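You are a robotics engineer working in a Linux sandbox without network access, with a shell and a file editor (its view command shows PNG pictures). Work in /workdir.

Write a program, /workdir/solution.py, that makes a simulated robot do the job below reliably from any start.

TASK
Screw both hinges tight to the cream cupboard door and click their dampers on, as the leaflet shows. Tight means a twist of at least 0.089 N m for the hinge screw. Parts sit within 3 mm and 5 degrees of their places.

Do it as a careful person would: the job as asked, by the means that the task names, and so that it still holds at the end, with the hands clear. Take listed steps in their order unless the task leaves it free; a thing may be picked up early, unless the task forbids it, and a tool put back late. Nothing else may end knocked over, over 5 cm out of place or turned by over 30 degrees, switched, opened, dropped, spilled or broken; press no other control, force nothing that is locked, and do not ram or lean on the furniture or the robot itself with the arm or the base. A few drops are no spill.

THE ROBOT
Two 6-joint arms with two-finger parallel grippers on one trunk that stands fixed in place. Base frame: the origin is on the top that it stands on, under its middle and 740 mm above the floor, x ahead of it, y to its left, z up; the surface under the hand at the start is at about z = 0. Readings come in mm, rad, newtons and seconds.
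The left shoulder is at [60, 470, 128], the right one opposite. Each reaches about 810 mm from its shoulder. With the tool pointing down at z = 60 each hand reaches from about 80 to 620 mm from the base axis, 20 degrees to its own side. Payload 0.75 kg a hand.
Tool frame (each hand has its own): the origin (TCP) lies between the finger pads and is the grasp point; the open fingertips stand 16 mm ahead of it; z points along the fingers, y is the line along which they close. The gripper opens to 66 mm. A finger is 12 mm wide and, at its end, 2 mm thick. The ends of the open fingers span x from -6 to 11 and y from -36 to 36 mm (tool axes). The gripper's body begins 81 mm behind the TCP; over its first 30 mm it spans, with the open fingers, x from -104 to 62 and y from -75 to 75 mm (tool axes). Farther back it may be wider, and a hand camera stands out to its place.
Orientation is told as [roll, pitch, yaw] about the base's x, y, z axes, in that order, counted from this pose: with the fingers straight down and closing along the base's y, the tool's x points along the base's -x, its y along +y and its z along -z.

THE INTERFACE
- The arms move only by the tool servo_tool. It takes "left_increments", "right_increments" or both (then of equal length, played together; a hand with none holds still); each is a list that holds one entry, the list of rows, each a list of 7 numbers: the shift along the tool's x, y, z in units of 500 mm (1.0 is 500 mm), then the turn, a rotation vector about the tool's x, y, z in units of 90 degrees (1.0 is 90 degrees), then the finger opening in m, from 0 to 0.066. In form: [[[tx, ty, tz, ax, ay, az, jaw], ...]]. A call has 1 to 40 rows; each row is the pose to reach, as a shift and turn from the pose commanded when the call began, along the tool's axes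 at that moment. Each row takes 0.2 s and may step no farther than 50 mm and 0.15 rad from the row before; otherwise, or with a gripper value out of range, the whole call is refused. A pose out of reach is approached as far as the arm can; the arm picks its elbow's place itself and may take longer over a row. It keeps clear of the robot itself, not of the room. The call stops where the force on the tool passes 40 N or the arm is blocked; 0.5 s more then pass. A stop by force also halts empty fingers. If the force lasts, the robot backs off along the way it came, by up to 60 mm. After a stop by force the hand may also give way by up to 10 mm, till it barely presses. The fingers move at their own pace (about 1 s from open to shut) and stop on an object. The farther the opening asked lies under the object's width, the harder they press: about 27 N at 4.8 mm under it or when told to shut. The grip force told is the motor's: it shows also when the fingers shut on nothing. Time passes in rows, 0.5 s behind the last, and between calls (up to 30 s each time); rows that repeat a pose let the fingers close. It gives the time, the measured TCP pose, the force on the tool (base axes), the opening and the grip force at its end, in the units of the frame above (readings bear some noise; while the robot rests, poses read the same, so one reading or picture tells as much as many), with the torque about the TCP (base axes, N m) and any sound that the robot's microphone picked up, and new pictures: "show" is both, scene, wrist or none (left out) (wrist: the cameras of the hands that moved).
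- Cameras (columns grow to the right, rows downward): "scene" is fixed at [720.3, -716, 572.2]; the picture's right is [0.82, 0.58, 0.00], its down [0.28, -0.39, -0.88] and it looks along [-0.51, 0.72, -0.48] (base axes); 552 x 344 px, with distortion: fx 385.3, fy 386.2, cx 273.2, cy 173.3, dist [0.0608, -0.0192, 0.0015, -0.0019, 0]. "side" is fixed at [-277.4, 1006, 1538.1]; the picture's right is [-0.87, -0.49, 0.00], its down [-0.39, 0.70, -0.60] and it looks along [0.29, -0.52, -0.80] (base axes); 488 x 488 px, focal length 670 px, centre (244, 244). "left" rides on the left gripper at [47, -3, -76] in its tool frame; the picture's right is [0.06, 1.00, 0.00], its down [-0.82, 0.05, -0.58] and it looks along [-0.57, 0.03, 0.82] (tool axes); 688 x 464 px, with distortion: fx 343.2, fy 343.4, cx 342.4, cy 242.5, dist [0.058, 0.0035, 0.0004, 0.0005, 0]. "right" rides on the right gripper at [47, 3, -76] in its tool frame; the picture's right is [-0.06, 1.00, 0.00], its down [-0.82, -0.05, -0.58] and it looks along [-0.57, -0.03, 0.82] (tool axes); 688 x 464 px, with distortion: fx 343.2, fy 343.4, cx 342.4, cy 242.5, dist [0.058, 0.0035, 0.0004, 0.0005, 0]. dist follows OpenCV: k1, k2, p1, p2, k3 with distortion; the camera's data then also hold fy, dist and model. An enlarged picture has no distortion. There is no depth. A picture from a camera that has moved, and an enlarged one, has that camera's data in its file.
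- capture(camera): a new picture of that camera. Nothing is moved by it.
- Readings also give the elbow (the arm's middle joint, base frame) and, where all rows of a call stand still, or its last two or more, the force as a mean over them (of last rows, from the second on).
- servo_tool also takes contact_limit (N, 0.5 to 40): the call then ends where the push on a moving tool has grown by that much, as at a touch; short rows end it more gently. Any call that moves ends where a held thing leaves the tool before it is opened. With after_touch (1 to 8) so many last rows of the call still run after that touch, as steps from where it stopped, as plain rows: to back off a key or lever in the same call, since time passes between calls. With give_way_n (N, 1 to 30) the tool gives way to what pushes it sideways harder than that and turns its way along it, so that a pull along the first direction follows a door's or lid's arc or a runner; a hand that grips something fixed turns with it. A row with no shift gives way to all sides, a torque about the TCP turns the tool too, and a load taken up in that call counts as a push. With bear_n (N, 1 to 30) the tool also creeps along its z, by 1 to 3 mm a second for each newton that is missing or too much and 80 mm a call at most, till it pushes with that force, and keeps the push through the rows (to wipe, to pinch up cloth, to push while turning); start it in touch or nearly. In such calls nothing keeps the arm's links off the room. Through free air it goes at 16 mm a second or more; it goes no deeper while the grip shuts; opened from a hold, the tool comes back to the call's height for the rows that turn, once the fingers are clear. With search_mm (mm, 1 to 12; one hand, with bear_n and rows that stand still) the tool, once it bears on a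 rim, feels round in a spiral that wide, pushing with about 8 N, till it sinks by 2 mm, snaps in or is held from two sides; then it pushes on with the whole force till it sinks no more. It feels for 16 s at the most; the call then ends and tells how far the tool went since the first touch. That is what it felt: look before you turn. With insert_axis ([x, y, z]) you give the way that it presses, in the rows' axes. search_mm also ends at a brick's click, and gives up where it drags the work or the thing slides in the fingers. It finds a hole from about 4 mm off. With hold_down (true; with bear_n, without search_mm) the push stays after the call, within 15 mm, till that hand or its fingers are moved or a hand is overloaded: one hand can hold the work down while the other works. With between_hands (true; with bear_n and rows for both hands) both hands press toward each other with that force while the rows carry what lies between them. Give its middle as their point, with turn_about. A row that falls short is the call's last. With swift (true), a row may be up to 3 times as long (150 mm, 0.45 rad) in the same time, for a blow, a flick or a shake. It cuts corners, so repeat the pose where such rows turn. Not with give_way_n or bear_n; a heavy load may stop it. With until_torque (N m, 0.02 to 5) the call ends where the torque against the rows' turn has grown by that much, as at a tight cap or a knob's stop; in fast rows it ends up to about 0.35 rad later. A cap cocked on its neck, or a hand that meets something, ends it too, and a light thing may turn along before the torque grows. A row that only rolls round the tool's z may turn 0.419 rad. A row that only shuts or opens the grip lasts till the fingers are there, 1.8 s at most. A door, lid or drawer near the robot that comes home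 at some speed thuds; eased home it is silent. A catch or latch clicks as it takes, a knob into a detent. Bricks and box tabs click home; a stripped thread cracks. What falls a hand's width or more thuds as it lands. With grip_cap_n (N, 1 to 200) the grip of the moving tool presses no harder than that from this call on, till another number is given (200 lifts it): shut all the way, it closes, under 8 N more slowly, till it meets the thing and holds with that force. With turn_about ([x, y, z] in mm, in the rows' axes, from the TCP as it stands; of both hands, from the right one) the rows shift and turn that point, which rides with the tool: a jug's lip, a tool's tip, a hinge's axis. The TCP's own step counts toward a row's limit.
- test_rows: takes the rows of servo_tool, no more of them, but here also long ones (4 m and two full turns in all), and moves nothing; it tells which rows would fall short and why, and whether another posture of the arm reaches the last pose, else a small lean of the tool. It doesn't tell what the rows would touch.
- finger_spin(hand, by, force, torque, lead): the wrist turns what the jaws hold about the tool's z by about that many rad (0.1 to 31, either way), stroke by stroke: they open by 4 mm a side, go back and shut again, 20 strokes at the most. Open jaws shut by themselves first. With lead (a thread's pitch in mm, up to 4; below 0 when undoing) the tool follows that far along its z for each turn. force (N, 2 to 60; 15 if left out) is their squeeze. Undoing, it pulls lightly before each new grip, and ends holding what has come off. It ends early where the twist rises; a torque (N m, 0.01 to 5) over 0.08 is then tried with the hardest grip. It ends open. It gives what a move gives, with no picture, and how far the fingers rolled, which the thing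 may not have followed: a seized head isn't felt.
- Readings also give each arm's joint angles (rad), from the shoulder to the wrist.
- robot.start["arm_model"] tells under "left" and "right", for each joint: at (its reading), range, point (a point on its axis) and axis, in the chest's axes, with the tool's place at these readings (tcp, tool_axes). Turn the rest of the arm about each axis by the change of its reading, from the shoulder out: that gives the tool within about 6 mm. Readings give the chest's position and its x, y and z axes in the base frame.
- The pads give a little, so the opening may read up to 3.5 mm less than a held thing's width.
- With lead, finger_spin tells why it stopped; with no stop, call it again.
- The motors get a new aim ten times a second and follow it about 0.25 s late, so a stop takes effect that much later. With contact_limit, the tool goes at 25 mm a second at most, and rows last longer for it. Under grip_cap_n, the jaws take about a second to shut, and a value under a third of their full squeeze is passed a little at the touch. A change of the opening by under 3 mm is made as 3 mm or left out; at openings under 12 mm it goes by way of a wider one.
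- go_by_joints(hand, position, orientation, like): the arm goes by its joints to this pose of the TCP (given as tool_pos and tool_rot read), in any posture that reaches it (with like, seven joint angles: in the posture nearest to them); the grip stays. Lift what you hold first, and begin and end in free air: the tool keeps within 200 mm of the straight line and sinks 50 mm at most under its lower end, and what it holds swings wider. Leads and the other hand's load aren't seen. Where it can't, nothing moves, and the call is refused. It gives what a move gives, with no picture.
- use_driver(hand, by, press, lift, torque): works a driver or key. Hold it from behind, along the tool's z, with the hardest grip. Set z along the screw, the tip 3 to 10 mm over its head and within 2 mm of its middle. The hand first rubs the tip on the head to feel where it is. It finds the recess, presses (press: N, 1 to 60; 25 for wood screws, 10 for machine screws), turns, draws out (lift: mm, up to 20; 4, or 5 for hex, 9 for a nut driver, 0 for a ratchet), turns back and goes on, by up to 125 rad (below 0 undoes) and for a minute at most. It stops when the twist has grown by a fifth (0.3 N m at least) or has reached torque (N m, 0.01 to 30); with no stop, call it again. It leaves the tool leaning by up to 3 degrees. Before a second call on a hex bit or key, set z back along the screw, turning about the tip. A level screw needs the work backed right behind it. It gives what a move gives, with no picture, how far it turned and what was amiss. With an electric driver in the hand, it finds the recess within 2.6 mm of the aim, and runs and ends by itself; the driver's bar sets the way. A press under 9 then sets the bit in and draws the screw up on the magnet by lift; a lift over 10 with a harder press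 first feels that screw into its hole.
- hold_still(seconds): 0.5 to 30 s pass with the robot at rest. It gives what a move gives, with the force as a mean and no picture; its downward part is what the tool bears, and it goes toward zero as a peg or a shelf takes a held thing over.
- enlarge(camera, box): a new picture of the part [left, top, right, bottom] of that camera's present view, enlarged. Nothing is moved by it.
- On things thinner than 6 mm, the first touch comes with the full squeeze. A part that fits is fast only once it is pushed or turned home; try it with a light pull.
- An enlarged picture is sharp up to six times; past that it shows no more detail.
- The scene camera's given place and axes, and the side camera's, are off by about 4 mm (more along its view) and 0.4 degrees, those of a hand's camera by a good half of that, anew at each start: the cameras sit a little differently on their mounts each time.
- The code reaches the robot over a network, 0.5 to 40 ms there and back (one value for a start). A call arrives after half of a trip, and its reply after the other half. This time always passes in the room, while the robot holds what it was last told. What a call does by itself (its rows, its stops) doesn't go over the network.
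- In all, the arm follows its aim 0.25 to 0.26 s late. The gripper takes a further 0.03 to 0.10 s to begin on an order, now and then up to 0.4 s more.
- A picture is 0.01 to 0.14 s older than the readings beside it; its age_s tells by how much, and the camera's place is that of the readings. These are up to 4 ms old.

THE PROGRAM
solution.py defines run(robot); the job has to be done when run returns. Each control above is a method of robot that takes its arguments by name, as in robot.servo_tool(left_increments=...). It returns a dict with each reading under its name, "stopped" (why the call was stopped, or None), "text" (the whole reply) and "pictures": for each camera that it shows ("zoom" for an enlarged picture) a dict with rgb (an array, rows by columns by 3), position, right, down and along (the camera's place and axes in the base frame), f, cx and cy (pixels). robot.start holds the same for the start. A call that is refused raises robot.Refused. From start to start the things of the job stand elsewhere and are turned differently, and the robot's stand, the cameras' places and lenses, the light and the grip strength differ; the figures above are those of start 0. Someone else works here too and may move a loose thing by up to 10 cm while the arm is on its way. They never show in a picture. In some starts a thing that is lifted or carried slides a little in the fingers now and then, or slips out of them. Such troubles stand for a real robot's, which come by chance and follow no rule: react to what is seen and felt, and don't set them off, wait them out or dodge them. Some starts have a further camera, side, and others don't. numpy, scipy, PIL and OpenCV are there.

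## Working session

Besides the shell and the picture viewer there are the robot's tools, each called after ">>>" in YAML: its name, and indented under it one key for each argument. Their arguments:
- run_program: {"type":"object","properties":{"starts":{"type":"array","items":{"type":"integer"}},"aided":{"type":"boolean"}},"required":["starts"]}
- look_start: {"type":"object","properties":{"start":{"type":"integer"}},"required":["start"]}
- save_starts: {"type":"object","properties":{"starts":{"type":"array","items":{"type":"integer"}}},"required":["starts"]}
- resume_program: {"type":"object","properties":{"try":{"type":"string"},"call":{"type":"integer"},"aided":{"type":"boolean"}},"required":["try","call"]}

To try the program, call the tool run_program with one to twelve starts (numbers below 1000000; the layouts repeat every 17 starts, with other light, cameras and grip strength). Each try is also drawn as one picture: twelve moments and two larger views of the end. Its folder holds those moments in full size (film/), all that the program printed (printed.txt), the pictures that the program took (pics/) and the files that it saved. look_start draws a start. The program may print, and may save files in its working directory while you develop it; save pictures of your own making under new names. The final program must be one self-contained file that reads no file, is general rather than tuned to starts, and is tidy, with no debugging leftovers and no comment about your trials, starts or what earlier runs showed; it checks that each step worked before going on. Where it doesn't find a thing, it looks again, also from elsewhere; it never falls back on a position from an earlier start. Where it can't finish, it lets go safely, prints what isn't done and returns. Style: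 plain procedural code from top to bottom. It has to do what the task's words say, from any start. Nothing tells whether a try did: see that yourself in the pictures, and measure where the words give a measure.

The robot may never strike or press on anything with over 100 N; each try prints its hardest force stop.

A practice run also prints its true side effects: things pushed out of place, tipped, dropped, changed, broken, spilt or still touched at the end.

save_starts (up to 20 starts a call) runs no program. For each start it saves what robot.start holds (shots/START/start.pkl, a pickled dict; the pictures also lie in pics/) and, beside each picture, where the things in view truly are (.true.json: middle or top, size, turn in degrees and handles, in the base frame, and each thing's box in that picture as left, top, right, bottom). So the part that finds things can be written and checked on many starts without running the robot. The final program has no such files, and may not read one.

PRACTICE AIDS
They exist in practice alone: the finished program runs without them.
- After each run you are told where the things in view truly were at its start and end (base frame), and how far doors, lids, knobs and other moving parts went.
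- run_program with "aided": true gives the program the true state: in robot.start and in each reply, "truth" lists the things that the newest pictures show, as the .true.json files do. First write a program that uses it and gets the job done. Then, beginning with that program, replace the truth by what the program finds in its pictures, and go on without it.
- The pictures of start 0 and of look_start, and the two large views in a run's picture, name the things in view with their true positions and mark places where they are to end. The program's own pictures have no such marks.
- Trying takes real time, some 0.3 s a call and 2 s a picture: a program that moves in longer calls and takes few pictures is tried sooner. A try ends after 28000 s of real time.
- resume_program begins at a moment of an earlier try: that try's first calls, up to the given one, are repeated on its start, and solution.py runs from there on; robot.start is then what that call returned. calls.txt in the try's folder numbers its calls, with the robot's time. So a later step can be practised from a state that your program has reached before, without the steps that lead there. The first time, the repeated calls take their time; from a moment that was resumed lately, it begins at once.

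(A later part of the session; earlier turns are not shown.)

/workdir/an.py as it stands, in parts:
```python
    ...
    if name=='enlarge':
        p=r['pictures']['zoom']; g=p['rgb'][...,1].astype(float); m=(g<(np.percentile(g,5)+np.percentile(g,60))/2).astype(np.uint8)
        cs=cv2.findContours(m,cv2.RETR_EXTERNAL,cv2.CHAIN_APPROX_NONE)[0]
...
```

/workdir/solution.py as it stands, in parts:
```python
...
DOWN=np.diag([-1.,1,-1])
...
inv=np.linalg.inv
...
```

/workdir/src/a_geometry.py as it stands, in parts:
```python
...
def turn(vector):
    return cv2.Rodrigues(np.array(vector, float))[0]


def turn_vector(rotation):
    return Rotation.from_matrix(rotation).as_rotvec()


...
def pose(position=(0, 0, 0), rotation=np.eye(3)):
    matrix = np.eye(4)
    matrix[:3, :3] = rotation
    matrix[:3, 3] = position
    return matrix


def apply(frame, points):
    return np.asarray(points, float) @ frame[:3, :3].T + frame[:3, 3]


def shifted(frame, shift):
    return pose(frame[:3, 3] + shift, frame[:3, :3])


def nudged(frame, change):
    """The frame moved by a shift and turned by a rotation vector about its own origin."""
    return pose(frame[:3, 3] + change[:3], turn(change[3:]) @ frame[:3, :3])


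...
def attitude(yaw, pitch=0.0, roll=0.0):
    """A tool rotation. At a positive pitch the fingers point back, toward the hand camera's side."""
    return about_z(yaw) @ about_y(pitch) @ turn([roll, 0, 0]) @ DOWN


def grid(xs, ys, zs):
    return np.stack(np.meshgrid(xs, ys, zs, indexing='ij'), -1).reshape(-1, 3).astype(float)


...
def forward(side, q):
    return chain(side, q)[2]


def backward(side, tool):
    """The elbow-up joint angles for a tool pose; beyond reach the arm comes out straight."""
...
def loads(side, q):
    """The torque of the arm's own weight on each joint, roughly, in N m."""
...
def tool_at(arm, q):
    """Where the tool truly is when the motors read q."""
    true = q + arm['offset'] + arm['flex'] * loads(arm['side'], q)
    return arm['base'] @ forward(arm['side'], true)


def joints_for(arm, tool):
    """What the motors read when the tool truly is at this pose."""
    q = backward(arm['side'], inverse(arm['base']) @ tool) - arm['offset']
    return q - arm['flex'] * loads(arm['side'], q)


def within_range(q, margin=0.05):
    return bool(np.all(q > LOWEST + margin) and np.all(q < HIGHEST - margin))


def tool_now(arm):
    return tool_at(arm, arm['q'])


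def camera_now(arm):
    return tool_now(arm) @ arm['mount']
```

```bash
cd /workdir; cat > src/b_motion.py <<'E'
# ---------------------------------------------------------------- moving an arm

SAG = np.array([0, -1.2, -9.5, 0, 0, 0]) * 1e-3
SAG_PER_LOAD = np.array([0, -2.6, 0, -17, -8, 0]) * 1e-3
FRICTION = np.array([4.5, 4.1, 7.0, 1.5, 1.0, 4.0]) * 1e-3
FRICTION_PER_LOAD = np.array([0, 1.13, 0, 0, 0, 0]) * 1e-3
STEP = np.array([1.6, 1.6, 2.5, 0.4, 0.4, 2.5]) * 1e-3      # the least that a joint can be moved by


def new_arm(side, reply):
    arm = dict(side=side, base=np.eye(4), offset=np.zeros(6), flex=np.zeros(6), mount=MOUNT[side],
               drag=np.zeros((2, 6)), jaw=66.0, load=np.zeros((0, 4)), views=[], fit=np.zeros(24), synced=False)
    take_readings(arm, reply)
    arm['aim'] = arm['q'] + lag(arm, arm['q'], np.zeros(6))
    return arm


def take_readings(arm, reply):
    side = arm['side']
    rotation = Rotation.from_euler('xyz', reply[side + '_tool_rot']).as_matrix() @ DOWN
    arm['q'] = backward(side, pose(reply[side + '_tool_pos'], rotation))
    arm['width'] = float(reply[side + '_grip_width'])
    arm['reply'] = reply


def lag(arm, q, way):
    """How far the aim has to lead each joint that moves this way (-1, 0 or 1) against sag and friction."""
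    weight = loads(arm['side'], q)
    learned = (arm['drag'][0] * (1 - way) + arm['drag'][1] * (1 + way)) / 2
    return SAG + SAG_PER_LOAD * weight + (FRICTION + FRICTION_PER_LOAD * abs(weight)) * way + learned


def synchronise(robot, arm):
    """Gives the motors a known aim again after a call that changed it. For free air only."""
    aim = arm['q'] + lag(arm, arm['q'], np.zeros(6))
    tool = forward(arm['side'], aim)
    angles = Rotation.from_matrix(tool[:3, :3] @ DOWN).as_euler('xyz')
    try:
        reply = robot.go_by_joints(hand=arm['side'], position=tool[:3, 3].tolist(), orientation=angles.tolist(),
                                   like=list(arm['reply'][arm['side'] + '_joint angles']))
    except robot.Refused:
        return
    take_readings(arm, reply)
    arm['aim'], arm['synced'] = aim, not reply['stopped']


def lose_aim(arm):
    arm['aim'], arm['synced'] = arm['q'] + lag(arm, arm['q'], np.zeros(6)), False


def play(robot, arm, aims, **options):
    """Sends the motors through these aims, one a row. False if the arm was stopped on its way."""
    side, steps, last = arm['side'], [], arm['aim']
    for aim in aims:
        change = gap(forward(side, aim), forward(side, last))
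        count = int(max(norm(change[:3]) / 42, norm(change[3:]) / 0.13, abs(aim - last).max() / 0.13)) + 1
        steps += [last + (aim - last) * (i + 1) / count for i in range(count)]
        last = aim
    while steps:
        origin, rows = inverse(forward(side, arm['aim'])), []
        while steps and len(rows) < 40 and (not rows or norm(rows[-1][3:6]) < 1.6):
            arm['aim'] = steps.pop(0)
            row = origin @ forward(side, arm['aim'])
            rows.append(np.r_[row[:3, 3] / 500, turn_vector(row[:3, :3]) / (np.pi / 2), arm['jaw'] / 1000].tolist())
        reply = robot.servo_tool(**{side + '_increments': [rows]}, **options)
        take_readings(arm, reply)
        if reply['stopped'] or any('out of reach' in key for key in reply):
            lose_aim(arm)
            return False
    return True


def follow(robot, arm, path, learn=True):
    """Leads the joints through a list of readings, ahead by their lag, and learns that lag anew."""
    start = last = arm['q']
    aims, way = [], np.zeros(6)
    for i, q in enumerate(path):
        ahead = path[min(i + 2, len(path) - 1)] - last
        moving = abs(ahead) > STEP
        way = np.where(moving, np.sign(ahead), way)
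        last = np.where(moving, q, last)
        held = np.where(way == 0, start, q)
        aims.append(held + lag(arm, held, way))
    if not play(robot, arm, aims):
        return False
    if learn:
        miss = np.clip(held - arm['q'], -0.008, 0.008) * (way != 0)
        arm['drag'] += miss * np.array([np.where(way < 0, 0.8, 0.3), np.where(way > 0, 0.8, 0.3)])
    return True


def eased(count):
    """Fractions of a way that starts briskly and ends gently."""
    t = np.arange(1, count + 1) / count
    return 1 - (1 - t) ** 2 * (1 + t)


def slide(robot, arm, goal, speed=12.0, learn=True):
    """Moves the tool along a straight line, by about speed mm a row."""
    here = tool_now(arm)
    change = gap(goal, here)
    count = int(max(norm(change[:3]), norm(change[3:]) * 200) / speed) + 2
    path = [joints_for(arm, nudged(here, change * t)) for t in eased(count)]
    if not all(within_range(q, 0.0) for q in path):
        return False
    return follow(robot, arm, path, learn)


def trim(robot, arm, goal, point=(0, 0, 16), tolerance=0.2, tries=5):
    """Puts a point of the tool right over its goal with the wrist alone, which moves in finer steps."""
    target = apply(goal, point)
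    for _ in range(tries):
        here = apply(tool_now(arm), point)
        miss = (target - here)[:2]
        if norm(miss) < tolerance:
            return True
        slopes = np.array([apply(tool_at(arm, arm['q'] + 1e-3 * np.eye(6)[j]), point) - here for j in (3, 4)]).T
        change = np.linalg.lstsq(np.vstack([slopes[:2], 0.01 * np.eye(2)]), np.r_[miss, 0, 0], rcond=None)[0]
        change = np.clip(change * 1e-3, -0.02, 0.02)
        roll = turn_vector(goal[:3, :3].T @ tool_now(arm)[:3, :3])[2] + change[0] * np.cos(arm['q'][4])
        if not follow(robot, arm, [arm['q'] + np.r_[0, 0, 0, change, -roll]]):
            return False
    return norm((target - apply(tool_now(arm), point))[:2]) < 2 * tolerance


def settle(robot, arm, goal, point=(0, 0, 16), tolerance=0.2, height=0.7):
    """Brings the tool to a pose close by: its point within the tolerance sideways and the height."""
    for _ in range(6):
        miss = apply(goal, point) - apply(tool_now(arm), point)
        wrist_miss = apply(goal, [0, 0, -HAND]) - apply(tool_now(arm), [0, 0, -HAND])
        if abs(miss[2]) > height or norm(wrist_miss) > 2.5 or abs(miss @ goal[:3, 2]) > height:
            if not slide(robot, arm, goal):
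                return False
        elif trim(robot, arm, goal, point, tolerance):
            if abs((apply(goal, point) - apply(tool_now(arm), point))[2]) < 1.3 * height:
                return True
    trim(robot, arm, goal, point, tolerance)
    miss = apply(goal, point) - apply(tool_now(arm), point)
    return norm(miss[:2]) < 3 * tolerance and abs(miss[2]) < 3 * height


def set_jaw(robot, arm, width, **options):
    """Opens or shuts the fingers and waits till they rest."""
    arm['jaw'] = float(width)
    for _ in range(4):
        before = arm['width']
        play(robot, arm, [arm['aim']] * 3, **options)
        if abs(arm['width'] - width) < 1.0 or abs(arm['width'] - before) < 0.4:
            break


E
cat > src/c_door.py <<'E'
# ---------------------------------------------------------------- pictures


def project(picture, points, camera=None):
    camera = picture['pose'] if camera is None else camera
    local = (np.asarray(points, float) - camera[:3, 3]) @ camera[:3, :3]
    depth = np.maximum(local[..., 2], 1e-3)
    x, y = local[..., 0] / depth, local[..., 1] / depth
    if 'dist' in picture:
        k1, k2, p1, p2, k3 = picture['dist']
        r2 = np.minimum(x * x + y * y, 4)
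        scale = 1 + r2 * (k1 + r2 * (k2 + r2 * k3))
        x, y = x * scale + 2 * p1 * x * y + p2 * (r2 + 2 * x * x), y * scale + p1 * (r2 + 2 * y * y) + 2 * p2 * x * y
    return np.stack([picture['f'] * x + picture['cx'], picture.get('fy', picture['f']) * y + picture['cy']], -1)


def rays(picture, pixels):
    matrix = np.array([[picture['f'], 0, picture['cx']], [0, picture.get('fy', picture['f']), picture['cy']], [0, 0, 1]])
    flat = cv2.undistortPoints(np.array(pixels, float).reshape(-1, 1, 2), matrix,
                               np.array(picture.get('dist', np.zeros(5)), float)).reshape(-1, 2)
    return np.c_[flat, np.ones(len(flat))] @ picture['pose'][:3, :3].T


def on_plane(picture, pixels, height):
    eye, ways = picture['pose'][:3, 3], rays(picture, pixels)
    return eye + ways * ((height - eye[2]) / np.minimum(ways[:, 2], -0.05))[:, None]


def sample(image, pixels):
    """The image's values at these pixels, and zero outside of it."""
    flat = np.clip(pixels, -9, 9999).astype(np.float32).reshape(-1, 2)
    block = np.vstack([flat, np.zeros((-len(flat) % 512, 2), np.float32)]).reshape(-1, 512, 2)
    values = cv2.remap(image, block, None, cv2.INTER_LINEAR)
    return values.reshape((-1,) + image.shape[2:])[:len(flat)].reshape(pixels.shape[:-1] + image.shape[2:])


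def blurred(image, sigma):
    return cv2.GaussianBlur(np.asarray(image, np.float32), (0, 0), sigma)


def finger_points(width, sign):
    """Corners of one finger in the tool frame."""
    sections = [(16, -2.6, 6.9, 1.8), (-10, -7, 12, 9), (-45, -16, 20, 24), (-81, -20, 20, 26)]
    return np.array([[x, sign * (width / 2 + y), z] for z, x0, x1, thick in sections
                     for x in (x0, x1) for y in (0, thick)], float)


def dress(picture, arm):
    """Adds the camera's true pose, and a mask of what the hand's own fingers leave free."""
    picture = dict(picture, pose=camera_now(arm))
    free = np.ones(picture['rgb'].shape[:2], np.uint8)
    for sign in (-1, 1):
        corners = project(picture, finger_points(arm['width'], sign)[:12], arm['mount'])
        cv2.fillConvexPoly(free, cv2.convexHull(np.clip(corners, -9999, 9999).astype(np.int32)), 0)
    picture['free'] = cv2.erode(free, np.ones((9, 9), np.uint8), borderValue=0).astype(np.float32)
    return picture


def look(robot, arm):
    return dress(robot.capture(camera=arm['side'])['pictures'][arm['side']], arm)


def zoom(robot, arm, centre, radius):
    """An enlarged picture of the ball round a point, or None if that is out of view."""
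    lens, camera = robot.start['pictures'][arm['side']], camera_now(arm)
    middle = project(lens, centre, camera)
    half = max(39.0, lens['f'] * radius / max((centre - camera[:3, 3]) @ camera[:3, 2], 30))
    size = np.array(lens['rgb'].shape[1::-1])
    if np.any(middle < 0) or np.any(middle > size):
        return None
    half = np.minimum([1.48 * half, half], size / 2)
    middle = np.clip(middle, half, size - half)
    box = np.r_[middle - half, middle + half].round().astype(int).tolist()
    return dress(robot.enlarge(camera=arm['side'], box=box)['pictures']['zoom'], arm)


# ---------------------------------------------------------------- the door, and calibration on it

DOOR_HALF = np.array([123.0, 173.0])
DOOR_TOP = 18.0
BORES = np.array([[-100.5, 100.0, DOOR_TOP], [-100.5, -100.0, DOOR_TOP]])
BORE_RADIUS = 17.4
SCREW_PLACES = np.array([[6.0, 24.0, 0.0], [6.0, -24.0, 0.0]])       # from the middle of a cup
PILOTS = (BORES[:, None] + SCREW_PLACES).reshape(-1, 3)
CALIBRATION_SPREAD = np.r_[[0.04] * 6, [0.001, 0.002, 0.003, 0.02, 0.02, 0.02],
                           [3, 3, 5, 0.005, 0.005, 0.005], [60, 60, 5, 0.008, 0.008, 0.05]]


def ring(centre, radius, count):
    angles = np.arange(count) * 2 * np.pi / count
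    outward = np.c_[np.cos(angles), np.sin(angles), np.zeros(count)]
    return np.asarray(centre, float) + radius * outward, outward


def outline(corners, height, spacing):
    """Points along a counter-clockwise polygon, with their outward normals."""
    points, normals = [], []
    for a, b in zip(np.array(corners, float), np.roll(corners, -1, 0)):
        count = max(1, int(round(norm(b - a) / spacing)))
        for t in (np.arange(count) + 0.5) / count:
            points.append([*(a + (b - a) * t), height])
            normals.append(np.array([b[1] - a[1], a[0] - b[0], 0]) / norm(b - a))
    return np.array(points), np.array(normals)


def rectangle(x0, x1, y0, y1):
    return [(x0, y0), (x1, y0), (x1, y1), (x0, y1)]


def door_edges():
    """Points on the rim of the door's top face, with normals that point away from the cream."""
    parts = [outline(rectangle(-DOOR_HALF[0], DOOR_HALF[0], -DOOR_HALF[1], DOOR_HALF[1]), DOOR_TOP, 6.5)]
    for bore in BORES:
        points, outward = ring(bore, BORE_RADIUS, 28)
        parts.append((points, -outward))
    return np.vstack([p for p, _ in parts]), np.vstack([n for _, n in parts])


def edge_normals(picture, points, normals, tangents, camera=None):
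    """The pixels of edge points and the edges' normals in the picture."""
    pixels = project(picture, points, camera)
    along = project(picture, points + 0.3 * tangents, camera) - pixels
    across = np.stack([along[..., 1], -along[..., 0]], -1) / (norm(along, axis=-1)[..., None] + 1e-9)
    side = ((project(picture, points + 0.3 * normals, camera) - pixels) * across).sum(-1)
    return pixels, across * np.where(side < 0, -1, 1)[..., None]


def peaks(strength, offsets):
    """For each row the offset of its highest value, finer than the sampling, and that value."""
    best = np.clip(strength.argmax(1), 1, len(offsets) - 2)
    a, b, c = (strength[np.arange(len(best)), best + k] for k in (-1, 0, 1))
    fine = np.clip(0.5 * (a - c) / np.minimum(a - 2 * b + c, -1e-6), -1, 1)
    return offsets[best] + fine * (offsets[1] - offsets[0]), b


def find_pilots(picture, camera, green, cream):
    """Which pilot holes show as dark dots near their expected pixels, and where."""
    found, pixels = [], []
    for i, expected in enumerate(project(picture, PILOTS, camera)):
        radius = picture['f'] * 2.3 / max((PILOTS[i] - camera[:3, 3]) @ camera[:3, 2], 30)
        half = int(2 * radius + 7)
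        x, y = expected.round().astype(int) - half
        patch = green[max(y, 0):max(y + 2 * half + 1, 0), max(x, 0):max(x + 2 * half + 1, 0)]
        if patch.shape != (2 * half + 1, 2 * half + 1):
            continue
        labels, count = ndimage.label(patch < 0.8 * cream)
        for label in range(1, count + 1):
            dot = labels == label
            if dot.sum() != dot[1:-1, 1:-1].sum() or dot.sum() > 12 * radius ** 2 + 20:
                continue
            dot = ndimage.binary_dilation(dot, iterations=2)
            around = np.median(patch[ndimage.binary_dilation(dot) & ~dot])
            weights = np.clip(around - patch, 0, 0.5 * around) * dot + 1e-9
            centre = np.array(ndimage.center_of_mass(weights))[::-1] + (x, y)
            if norm(centre - expected) < 4:
                found.append(i)
                pixels.append(centre)
    return found, np.array(pixels).reshape(-1, 2)


def swing_onto_door(picture, green, cream, points, normals):
    """Turns the camera till the door's rim lies between cream and table."""
    rgb, camera = picture['rgb'].astype(np.float32), picture['pose']
    red = (rgb[..., 0] > 1.2 * rgb[..., 2]) & (green < 0.8 * cream)
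    for width, step, count in ((7.5, 0.044, 3), (3.75, 0.017, 2)):
        inner, outer = blurred(green > 0.85 * cream, width / 3), blurred(red, width / 3)
        span = np.arange(-count, count + 1) * step
        cameras = [camera @ pose(rotation=turn(v)) for v in grid(span, span, span)]
        camera = max(cameras, key=lambda c: (sample(inner, project(picture, points - normals * width, c))
                                             * sample(outer, project(picture, points + normals * width, c))).sum())
    return camera


def locate_camera(picture, rough):
    """The camera's pose from the door's rim, bores and pilot holes, with its weights; None if it is unsure."""
    green, camera = blurred(picture['rgb'][..., 1], 0.7), picture['pose']
    points, normals = door_edges()
    tangents = np.cross(normals, UP)
    face = project(picture, grid(np.linspace(-80, 100, 8), np.linspace(-150, 150, 8), [DOOR_TOP]))
    face = face[sample(picture['free'], face) > 0.5]
    if len(face) < 6:
        return None
    cream = np.percentile(sample(green, face), 80)
    if rough:
        camera = swing_onto_door(picture, green, cream, points, normals)
    for reach in (16, 12, 8, 5, 3, 2)[0 if rough else 2:]:
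        pixels, across = edge_normals(picture, points, normals, tangents, camera)
        offsets = np.arange(-reach - 3, reach + 3.01, 0.5)
        profile = sample(green, pixels[:, None] + offsets[:, None] * across[:, None])
        inside = np.c_[np.repeat(profile[:, :1], 3, 1), profile[:, :-7]] > 0.8 * cream
        drop = (profile[:, :-4] - profile[:, 4:]) * inside * (1 - 0.3 * abs(offsets[2:-2]) / (reach + 3))
        offset, strength = peaks(drop, offsets[2:-2])
        seen = pixels + offset[:, None] * across
        beyond = sample(picture['rgb'], seen + 3 * across).astype(float)
        good = ((strength > 0.08 * cream) & (abs(offset) < reach) & (sample(picture['free'], seen) > 0.9)
                & (beyond[:, 0] > 1.15 * beyond[:, 2]))
        if good.sum() < 40:
            return None
        pilots, dots = find_pilots(picture, camera, green, cream) if reach < 6 else ([], np.zeros((0, 2)))

        def errors(change):
            moved = nudged(camera, change * [1, 1, 1, 0.01, 0.01, 0.01])
            return np.r_[((project(picture, points[good], moved) - seen[good]) * across[good]).sum(1),
                         2 * (project(picture, PILOTS[pilots], moved) - dots).ravel(), 0.003 * change]

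        fit = least_squares(errors, np.zeros(6), loss='cauchy', f_scale=reach / 5, max_nfev=12)
        camera = nudged(camera, fit.x * [1, 1, 1, 0.01, 0.01, 0.01])
    if np.median(abs(fit.fun)) > 0.35:
        return None
    information = fit.jac.T @ fit.jac / 0.4 ** 2
    spread = np.linalg.inv(information) + np.diag([0.1, 0.1, 0.1, 0.06, 0.06, 0.06]) ** 2
    return camera, np.linalg.cholesky(np.linalg.inv(spread)).T * [1, 1, 1, 100, 100, 100]


def set_calibration(arm, fit):
    values = fit * CALIBRATION_SPREAD
    arm.update(fit=fit, offset=values[:6], flex=values[6:12],
               mount=MOUNT[arm['side']] @ pose(values[12:15], turn(values[15:18])),
               base=pose(values[18:21], turn(values[21:24])) @ arm['first base'])


def calibrate(arm):
    """Fits joint offsets, flex, camera mount and the arm's place to all its views of the door."""
    def errors(fit):
        set_calibration(arm, fit)
        return np.concatenate([fit] + [weights @ gap(tool_at(arm, q) @ arm['mount'], camera)
                                       for q, camera, weights in arm['views']])

    fit = least_squares(errors, arm['fit'], loss='soft_l1', f_scale=2.0, max_nfev=10, ftol=1e-3)
    set_calibration(arm, fit.x)
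    return np.median(abs(fit.fun[24:]))


def find_door(picture):
    """The door's rough pose, from the largest cream patch of about its size; None without one."""
    cells = grid(np.arange(200, 680, 3), np.arange(-400, 400, 3), [DOOR_TOP]).reshape(160, -1, 3)
    pixels = project(picture, cells)
    rgb = sample(picture['rgb'], pixels).astype(np.float32)
    bright = np.percentile(rgb[..., 1][rgb[..., 1] > 0], 93)
    cream = (rgb[..., 1] > 0.75 * bright) & (rgb[..., 1] > 0.88 * rgb[..., 0]) & (rgb[..., 2] < 0.97 * rgb[..., 1])
    hidden = sample(picture['free'], pixels) < 0.5
    votes = np.where(hidden, 0, np.where(cream, 1, -1)).astype(np.float32)
    size = (2 * DOOR_HALF[::-1] / 3).astype(int)
    score = cv2.blur(votes, tuple(size), borderType=cv2.BORDER_CONSTANT)
    best = np.unravel_index(score.argmax(), score.shape)
    return pose(cells[best] * [1, 1, 0]) if score.max() > 0.25 else None


E
cat > dev.py <<'E'
# ---- dev only
import pickle, time, os
np.set_printoptions(precision=2,suppress=True,linewidth=200)
LOG=[]; PICS=[]
class Spy:
    def __init__(s,robot,n=0): s.r=robot; s.start=robot.start; s.Refused=robot.Refused; s.n=n; s.truth=robot.start.get('truth'); s.t=robot.start.get('time')
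    def __getattr__(s,name):
        def f(**k):
            s.n+=1
            r=getattr(s.r,name)(**k)
            if 'time' in r: s.t=r['time']
            LOG.append((s.n,name,k,{a:b for a,b in r.items() if a not in('pictures',)}))
            return r
        return f
def keep(robot,tag,p,**k):
    if p is not None: PICS.append(dict(p,tag=tag,n=robot.n,free=p['free'].astype(np.uint8),**k))
    return p
def save(robot,name,state):
    pickle.dump((robot.n,state,{k:{a:b for a,b in v.items()} for k,v in robot.start['pictures'].items()}),open(f'{name}.pkl','wb')); print('saved',name,'call',robot.n,'t',robot.t)
def load(robot,path):
    n,state,pics=pickle.load(open(path,'rb')); s=Spy(robot,n); s.start=dict(robot.start,pictures=pics); return s,state
def dump():
    pickle.dump(LOG,open('log.pkl','wb')); pickle.dump(PICS,open('pics.pkl','wb'))
def say(robot,arm,tag='',goal=None,point=(0,0,16)):
    r=arm['reply']; h=arm['side']; t=tool_now(arm)
    print(robot.n,tag,h[0],'p',apply(t,point),'' if goal is None else 'miss %s %s'%(apply(t,point)-apply(goal,point),np.degrees(gap(t,goal)[3:])),'F',r[h+'_ft_force'],'w',r[h+'_grip_width'],r[h+'_gripper_force'],r['stopped'] or '')
E
cat > m.py <<'E'
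def swing(robot,arm,goal):
    q=joints_for(arm,goal); d=q-arm['q']
    n=int(max(abs(d).max()/.09,norm(gap(goal,tool_now(arm))[:3])/30))+2
    return follow(robot,arm,[arm['q']+d*t for t in eased(n)])
def aimed(target,yaw,pitch,roll,dist,spot=(-.35,0,.94)):
    R=attitude(*np.radians([yaw,pitch,roll]))
    return pose(np.array(target)-R@np.array(spot)*dist-R@np.array([47,0,-76]),R)
def run(robot):
    robot=Spy(robot)
    try: main(robot)
    finally: dump()
def main(robot):
    arms={s:new_arm(s,robot.start) for s in('left','right')}
    door=np.array([t for t in robot.start['truth'] if t['name']=='cupboard door'][0]['centre'])*[1,1,0]
    for s,arm in arms.items():
        t=tool_now(arm); slide(robot,arm,shifted(t,[0,0,max(0,300-t[2,3])]),25); synchronise(robot,arm)
        sg=1 if s=='left' else -1
        swing(robot,arm,pose([230,sg*330,290],attitude(0))); say(robot,arm,'park')
    for s,arm in arms.items():
        sg=1 if s=='left' else -1
        swing(robot,arm,pose([290,sg*30,300],attitude(0,.1)))
        p=look(robot,arm); D=find_door(p); print('door',D[:3,3],door)
        arm['base']=arm['first base']=inverse(D)
        V=[(0,5,0,400,0),(-60,5,0,360,0),(50,10,0,360,30),(0,28,0,300,40),(0,-15,0,280,60),(20,0,25,260,60),(-20,0,-25,260,60),(-110,0,0,260,60),(-70,35,0,240,70),(100,0,0,240,70),(0,0,0,200,90),(-60,-30,0,220,90),(130,-35,0,230,70),(45,30,0,220,80),(-150,0,0,230,60)]
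        for i,(y,pt,rl,d,ty) in enumerate(V):
            G=aimed([-70,sg*ty,18],sg*y,pt,sg*rl,d)
            if not within_range(joints_for(arm,G)): print('skip',i,joints_for(arm,G)); continue
            swing(robot,arm,G); miss=gap(tool_now(arm),G)[:3]
            p=keep(robot,'cal',look(robot,arm),side=s,q=arm['q']); t0=time.time()
            f=locate_camera(p,len(arm['views'])<4)
            if f is None: print('nofit',i); continue
            e=gap(f[0],p['pose']); arm['views'].append((arm['q'],*f)); c=calibrate(arm)
            print(s[0],i,'z',G[2,3].round(),'miss',miss,'pred',e[:3],np.degrees(e[3:]),'res',round(c,2),'cpu',round(time.time()-t0,1))
        print((arm['fit']*CALIBRATION_SPREAD*np.r_[[1000]*12,1,1,1,1000,1000,1000,1,1,1,1000,1000,1000]).reshape(4,6),arm['base'][:3,3])
        for pt,yw in((0,0),(45,-60*sg),(-35,-60*sg)):
            G=pose([-50,sg*60,70],attitude(np.radians(yw),np.radians(pt)))
            if not within_range(joints_for(arm,G)): print('skip',pt); continue
            swing(robot,arm,G); n=robot.n; ok=settle(robot,arm,G); say(robot,arm,'settle %d %s'%(robot.n-n,ok),G)
            for k in range(2):
                G=shifted(G,[0,0,-8]); slide(robot,arm,G,4); say(robot,arm,'  down',G); n=robot.n; ok=settle(robot,arm,G); say(robot,arm,'  settle %d %s'%(robot.n-n,ok),G)
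        G=pose([0,sg*20,70],attitude(0)); swing(robot,arm,G)
        for w in(30,12):
            set_jaw(robot,arm,w); keep(robot,'tips',zoom(robot,arm,apply(tool_now(arm),[2,0,16]),14),side=s,q=arm['q'],w=arm['width'],mount=arm['mount'])
        set_jaw(robot,arm,66)
        swing(robot,arm,shifted(G,[0,0,200])); swing(robot,arm,pose(np.array([230,sg*330,290])-door,attitude(0)))
    save(robot,'cal',arms)
E
cat > build.sh <<'E'
cd /workdir; cat src/[a-y]_*.py dev.py m.py > solution.py; cat src/[a-y]_*.py dev.py > lib.py; python3 -c "import solution"
E
sh build.sh
```

```text
(no output)
```

>>> run_program:
  starts: [1,6]
  aided: true

```text
start 1: the program ran to its end; ended at 276 s after 215 calls; force stops 0; side effects: none; picture: runs/011_start1/film.png
truly, at the start (base frame, mm): cup hinge middle [264.0, 358.0, 15.0], turned -117.0 degrees; cup hinge middle [152.0, -45.0, 11.0], turned -5.0 degrees; hinge damper middle [560.0, 271.0, 9.0], turned 54.0 degrees; hinge screw middle [192.0, -305.0, 3.0], turned -22.0 degrees; hinge screw middle [318.0, -244.0, 3.0], turned 6.0 degrees; hinge damper middle [388.0, 436.0, 9.0], turned -35.0 degrees; hinge screw middle [207.0, -244.0, 3.0], turned -126.0 degrees; hinge screw middle [137.0, -145.0, 3.0], turned -65.0 degrees; electric cross screwdriver middle [386.0, -332.0, 159.0], turned -96.0 degrees; way bar (green end pushed in: it drives in; red: o middle [382.0, -332.0, 108.0], slid to 5.0 (shut -5.0, open 5.0); electric cross screwdriver shaft middle [387.0, -333.0, 55.0], turned to 0.0 degrees (shut 0.0, open 360.0); cupboard door middle [430.0, -20.0, 9.0], turned -90.0 degrees; cross screwdriver middle [379.0, -416.0, 101.0], turned -96.0 degrees; tool block middle [383.0, -375.0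, 35.0], turned -96.0 degrees; leaflet middle [701.0, -7.0, 133.0], turned -90.0 degrees
truly, at the end (base frame, mm): cup hinge middle [264.0, 358.0, 15.0], turned -117.0 degrees; cup hinge middle [152.0, -45.0, 11.0], turned -5.0 degrees; hinge damper middle [560.0, 271.0, 9.0], turned 54.0 degrees; hinge screw middle [192.0, -305.0, 3.0], turned -22.0 degrees; hinge screw middle [318.0, -244.0, 3.0], turned 6.0 degrees; hinge damper middle [388.0, 436.0, 9.0], turned -35.0 degrees; hinge screw middle [207.0, -244.0, 3.0], turned -126.0 degrees; hinge screw middle [137.0, -145.0, 3.0], turned -65.0 degrees; electric cross screwdriver middle [386.0, -332.0, 159.0], turned -96.0 degrees; way bar (green end pushed in: it drives in; red: o middle [382.0, -332.0, 108.0], slid to 5.0 (shut -5.0, open 5.0); cross screwdriver middle [379.0, -416.0, 101.0], turned -96.0 degrees; electric cross screwdriver shaft middle [387.0, -333.0, 55.0], turned to 0.0 degrees (shut 0.0, open 360.0); tool block middle [383.0, -375.0, 35.0], turned -96.0 degrees
truly, parts that move: way bar (green end pushed in: it drives in; red: o slides from -5 (shut) to 5 (open) mm: 5 at the start, 5 to 5 on the way, 5 at the end; electric cross screwdriver shaft turns from 0 (shut) to 360 (open) degrees: 0 at the start, 0 to 0 on the way, 0 at the end
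 1.13] [-0.02 -0.44  0.06] F [2.7, -2.5, -0.1] w 66.0 0.0 
door [449. -22.   0.] [430. -20.   0.]
skip 0 [1.03 0.73 0.2  0.1  2.26 1.09]
skip 1 [ 0.94  0.77  0.2  -0.01  2.27 -0.11]
skip 2 [0.91 0.78 0.2  0.2  2.12 1.9 ]
skip 3 [0.73 0.95 0.2  0.44 2.32 0.98]
r 4 z 186.0 miss [-0.99  0.2   0.48] pred [27.49 -7.95  0.12] [-0.21  3.07 -1.09] res 4.26 cpu 0.3
skip 5 [ 1.07  1.03  0.19 -0.1   2.34  1.35]
r 6 z 171.0 miss [-0.31  0.48  0.21] pred [4.76 4.83 5.46] [2.01 1.78 0.22] res 0.02 cpu 0.2
r 7 z 186.0 miss [ 0.27  0.39 -0.72] pred [-2.88  0.23 -0.52] [-0.04 -0.14 -0.06] res 0.04 cpu 0.3
skip 8 [ 1.01  1.08  0.2  -0.26  2.43 -0.34]
r 9 z 168.0 miss [0.42 0.63 1.29] pred [ 0.05 -0.21  0.1 ] [-0.01  0.09  0.02] res 0.15 cpu 0.3
r 10 z 130.0 miss [ 0.45 -0.74  0.52] pred [-0.18 -0.3  -0.08] [ 0.03 -0.    0.07] res 0.2 cpu 0.2
r 11 z 116.0 miss [-0.18  0.93 -0.8 ] pred [0.11 0.09 0.13] [0.15 0.17 0.07] res 0.41 cpu 0.2
skip 12 [ 0.92  1.17  0.2  -0.03  2.37 -3.1 ]
nofit 13
r 14 z 158.0 miss [-0.21 -0.03 -0.57] pred [ 0.27 -0.4  -0.26] [ 0.1   0.15 -0.08] res 0.41 cpu 0.2
[[-10.3    3.69  -2.43  48.04  23.26  -7.96]
 [  0.    -0.1    0.85   3.43   2.7   -6.48]
 [ -0.64   1.66   4.92   0.44  -1.13  -0.84]
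 [ 26.58  -5.72   3.75   4.8   -2.01  -6.74]] [-422.26   19.31    2.96]
166 settle 15 True r p [-49.99 -59.84  55.23] miss [0.01 0.16 1.23] [0.06 0.01 0.09] F [2.6, 4.3, -1.1] w 66.0 0.2 
167   down r p [-49.77 -59.76  45.51] miss [ 0.23  0.24 -0.49] [ 0.16 -0.18  0.13] F [1.3, 2.1, 3.1] w 66.0 0.0 
172   settle 5 True r p [-50.33 -59.97  46.44] miss [-0.33  0.03  0.44] [ 0.04 -0.01  0.02] F [-2.5, -3.5, -1.7] w 66.0 0.1 
173   down r p [-48.81 -58.37  39.23] miss [1.19 1.63 1.23] [ 0.21 -0.19  0.09] F [0.6, 0.7, 3.8] w 66.0 0.0 
188   settle 15 True r p [-49.69 -59.63  39.24] miss [0.31 0.37 1.24] [-0.07 -0.02  0.09] F [1.2, 1.3, -0.6] w 66.0 0.0 
skip 45
193 settle 4 True r p [-45.32 -51.9   56.89] miss [ 0.09  0.15 -0.  ] [ 0.28 -0.03  0.05] F [1.4, 0.5, -0.3] w 66.0 0.1 
194   down r p [-45.   -51.37  50.38] miss [0.42 0.68 1.48] [0.05 0.14 0.07] F [-0.3, 0.5, 4.5] w 66.0 0.1 
204   settle 10 True r p [-45.59 -52.13  49.44] miss [-0.18 -0.08  0.54] [-0.07  0.19 -0.05] F [-1.4, -0.1, -0.1] w 66.0 0.0 
205   down r p [-44.27 -51.73  41.9 ] miss [1.15 0.32 1.  ] [ 0.16 -0.   -0.19] F [0.9, 1.0, 3.9] w 66.0 0.2 
207   settle 2 True r p [-45.41 -51.89  40.93] miss [-0.    0.16  0.03] [ 0.37  0.03 -0.33] F [2.2, 4.1, -0.7] w 66.0 0.2 
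saved cal call 215 t 275.8

start 6: the program ran to its end; ended at 280 s after 229 calls; force stops 0; side effects: none; picture: runs/011_start6/film.png
truly, at the start (base frame, mm): cup hinge middle [524.0, 346.0, 11.0], turned -81.0 degrees; cup hinge middle [234.0, 77.0, 11.0], turned 119.0 degrees; hinge damper middle [221.0, 215.0, 9.0], turned 54.0 degrees; hinge screw middle [215.0, -134.0, 3.0], turned -92.0 degrees; hinge screw middle [284.0, -38.0, 4.0], turned -102.0 degrees; hinge damper middle [490.0, 447.0, 9.0], turned 102.0 degrees; hinge screw middle [177.0, -38.0, 4.0], turned -159.0 degrees; hinge screw middle [89.0, -168.0, 3.0], turned 180.0 degrees; cupboard door middle [430.0, 30.0, 9.0], turned -90.0 degrees; electric cross screwdriver middle [466.0, -263.0, 159.0], turned -100.0 degrees; way bar (green end pushed in: it drives in; red: o middle [462.0, -262.0, 108.0], slid to 5.0 (shut -5.0, open 5.0); cross screwdriver middle [452.0, -346.0, 101.0], turned -100.0 degrees; tool block middle [460.0, -306.0, 35.0], turned -100.0 degrees; leaflet middle [707.0, 92.0, 133.0], turned -90.0 degrees
truly, at the end (base frame, mm): cup hinge middle [524.0, 346.0, 11.0], turned -81.0 degrees; cup hinge middle [234.0, 77.0, 11.0], turned 119.0 degrees; hinge damper middle [221.0, 215.0, 9.0], turned 54.0 degrees; hinge screw middle [215.0, -134.0, 3.0], turned -92.0 degrees; hinge screw middle [284.0, -38.0, 4.0], turned -102.0 degrees; hinge damper middle [490.0, 447.0, 9.0], turned 102.0 degrees; hinge screw middle [177.0, -38.0, 4.0], turned -159.0 degrees; hinge screw middle [89.0, -168.0, 3.0], turned 180.0 degrees; electric cross screwdriver middle [466.0, -263.0, 159.0], turned -100.0 degrees; cross screwdriver middle [452.0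, -346.0, 101.0], turned -100.0 degrees; way bar (green end pushed in: it drives in; red: o middle [462.0, -262.0, 108.0], slid to 5.0 (shut -5.0, open 5.0); electric cross screwdriver shaft middle [467.0, -264.0, 55.0], turned to 0.0 degrees (shut 0.0, open 360.0); tool block middle [460.0, -306.0, 35.0], turned -100.0 degrees
truly, parts that move: way bar (green end pushed in: it drives in; red: o slides from -5 (shut) to 5 (open) mm: 5 at the start, 5 to 5 on the way, 5 at the end; electric cross screwdriver shaft turns from 0 (shut) to 360 (open) degrees: 0 at the start, 0 to 0 on the way, 0 at the end
.5, 0.8] w 65.9 0.0 
door [440.  29.   0.] [430.  30.   0.]
skip 0 [1.09 0.76 0.2  0.1  2.22 1.15]
skip 1 [ 1.01  0.8   0.2  -0.    2.23 -0.04]
skip 2 [0.98 0.81 0.2  0.19 2.08 1.95]
skip 3 [0.8  0.97 0.2  0.46 2.28 1.04]
r 4 z 186.0 miss [0.11 0.5  0.08] pred [ 8.69 -1.01  3.9 ] [ 0.59  1.86 -1.55] res 10.35 cpu 0.3
skip 5 [ 1.09  1.06  0.2  -0.08  2.32  1.39]
r 6 z 171.0 miss [-0.31 -0.04  0.72] pred [ 4.31 -2.19  6.98] [ 1.22  1.99 -1.22] res 2.28 cpu 0.2
r 7 z 186.0 miss [-0.21 -0.89 -2.07] pred [ 4.43 -0.99  1.7 ] [-0.45  0.74 -0.13] res 0.72 cpu 0.3
skip 8 [ 1.04  1.1   0.2  -0.21  2.43 -0.31]
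skip 9 [ 1.01  0.97  0.2  -0.04  1.96  2.72]
r 10 z 130.0 miss [ 0.86 -0.22  0.66] pred [-0.14  0.38 -0.25] [-0.03 -0.25  0.06] res 0.28 cpu 0.3
r 11 z 116.0 miss [ 0.67  0.32 -0.73] pred [ 0.58 -0.4  -0.62] [0.26 0.03 0.07] res 0.42 cpu 0.2
skip 12 [ 0.95  1.18  0.19  0.02  2.37 -3.06]
r 13 z 146.0 miss [-0.18  1.46  0.75] pred [-1.03  0.19 -0.38] [-0.07 -0.17  0.02] res 0.42 cpu 0.2
r 14 z 158.0 miss [-0.05  1.53  0.26] pred [-0.97 -0.    0.29] [-0.02 -0.29  0.05] res 0.47 cpu 0.2
[[-7.61  2.19  9.19 34.04  5.04 13.77]
 [-0.   -0.09 -1.28 -3.62  0.39 -3.67]
 [ 1.08 -0.41 -6.02 -1.23  4.38  3.04]
 [14.94 -3.92  1.9   0.94 -1.09 -5.65]] [-425.22  -30.43    1.39]
137 settle 15 False r p [-49.77 -59.27  56.35] miss [0.23 0.73 2.35] [-0.11 -0.04 -0.03] F [1.4, 2.7, -1.2] w 65.9 0.1 
138   down r p [-50.39 -61.03  43.34] miss [-0.39 -1.03 -2.66] [-0.4  -0.06  0.01] F [2.7, 1.5, 3.9] w 65.9 0.0 
153   settle 15 False r p [-50.3  -59.24  48.18] miss [-0.3   0.76  2.18] [ 0.12  0.07 -0.07] F [-2.8, -3.6, -0.8] w 65.9 0.0 
154   down r p [-50.11 -58.27  38.29] miss [-0.11  1.73  0.29] [0.17 0.18 0.06] F [1.8, 2.1, 3.3] w 65.9 0.1 
159   settle 5 True r p [-49.71 -59.91  38.36] miss [0.29 0.09 0.36] [-0.29  0.06 -0.  ] F [-0.5, -1.2, -2.3] w 65.9 0.0 
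skip 45
173 settle 13 True r p [-45.54 -52.11  57.57] miss [-0.13 -0.06  0.67] [ 0.3  -0.08 -0.1 ] F [0.1, 1.2, -2.7] w 65.9 0.0 
174   down r p [-47.2  -53.24  47.52] miss [-1.79 -1.18 -1.38] [-0.17 -0.01  0.52] F [-2.0, -1.7, 3.0] w 65.9 0.0 
193   settle 19 True r p [-44.99 -52.09  49.4 ] miss [ 0.42 -0.04  0.5 ] [-0.03 -0.08 -0.16] F [-2.7, -1.1, -2.4] w 65.9 0.0 
194   down r p [-45.65 -49.47  42.13] miss [-0.24  2.59  1.24] [0.53 0.09 0.38] F [0.6, 2.6, 4.4] w 65.9 0.1 
221   settle 27 True r p [-45.34 -51.97  41.7 ] miss [0.07 0.08 0.81] [ 0.14  0.28 -0.53] F [0.2, -1.5, -1.9] w 65.9 0.1 
saved cal call 229 t 279.7
```

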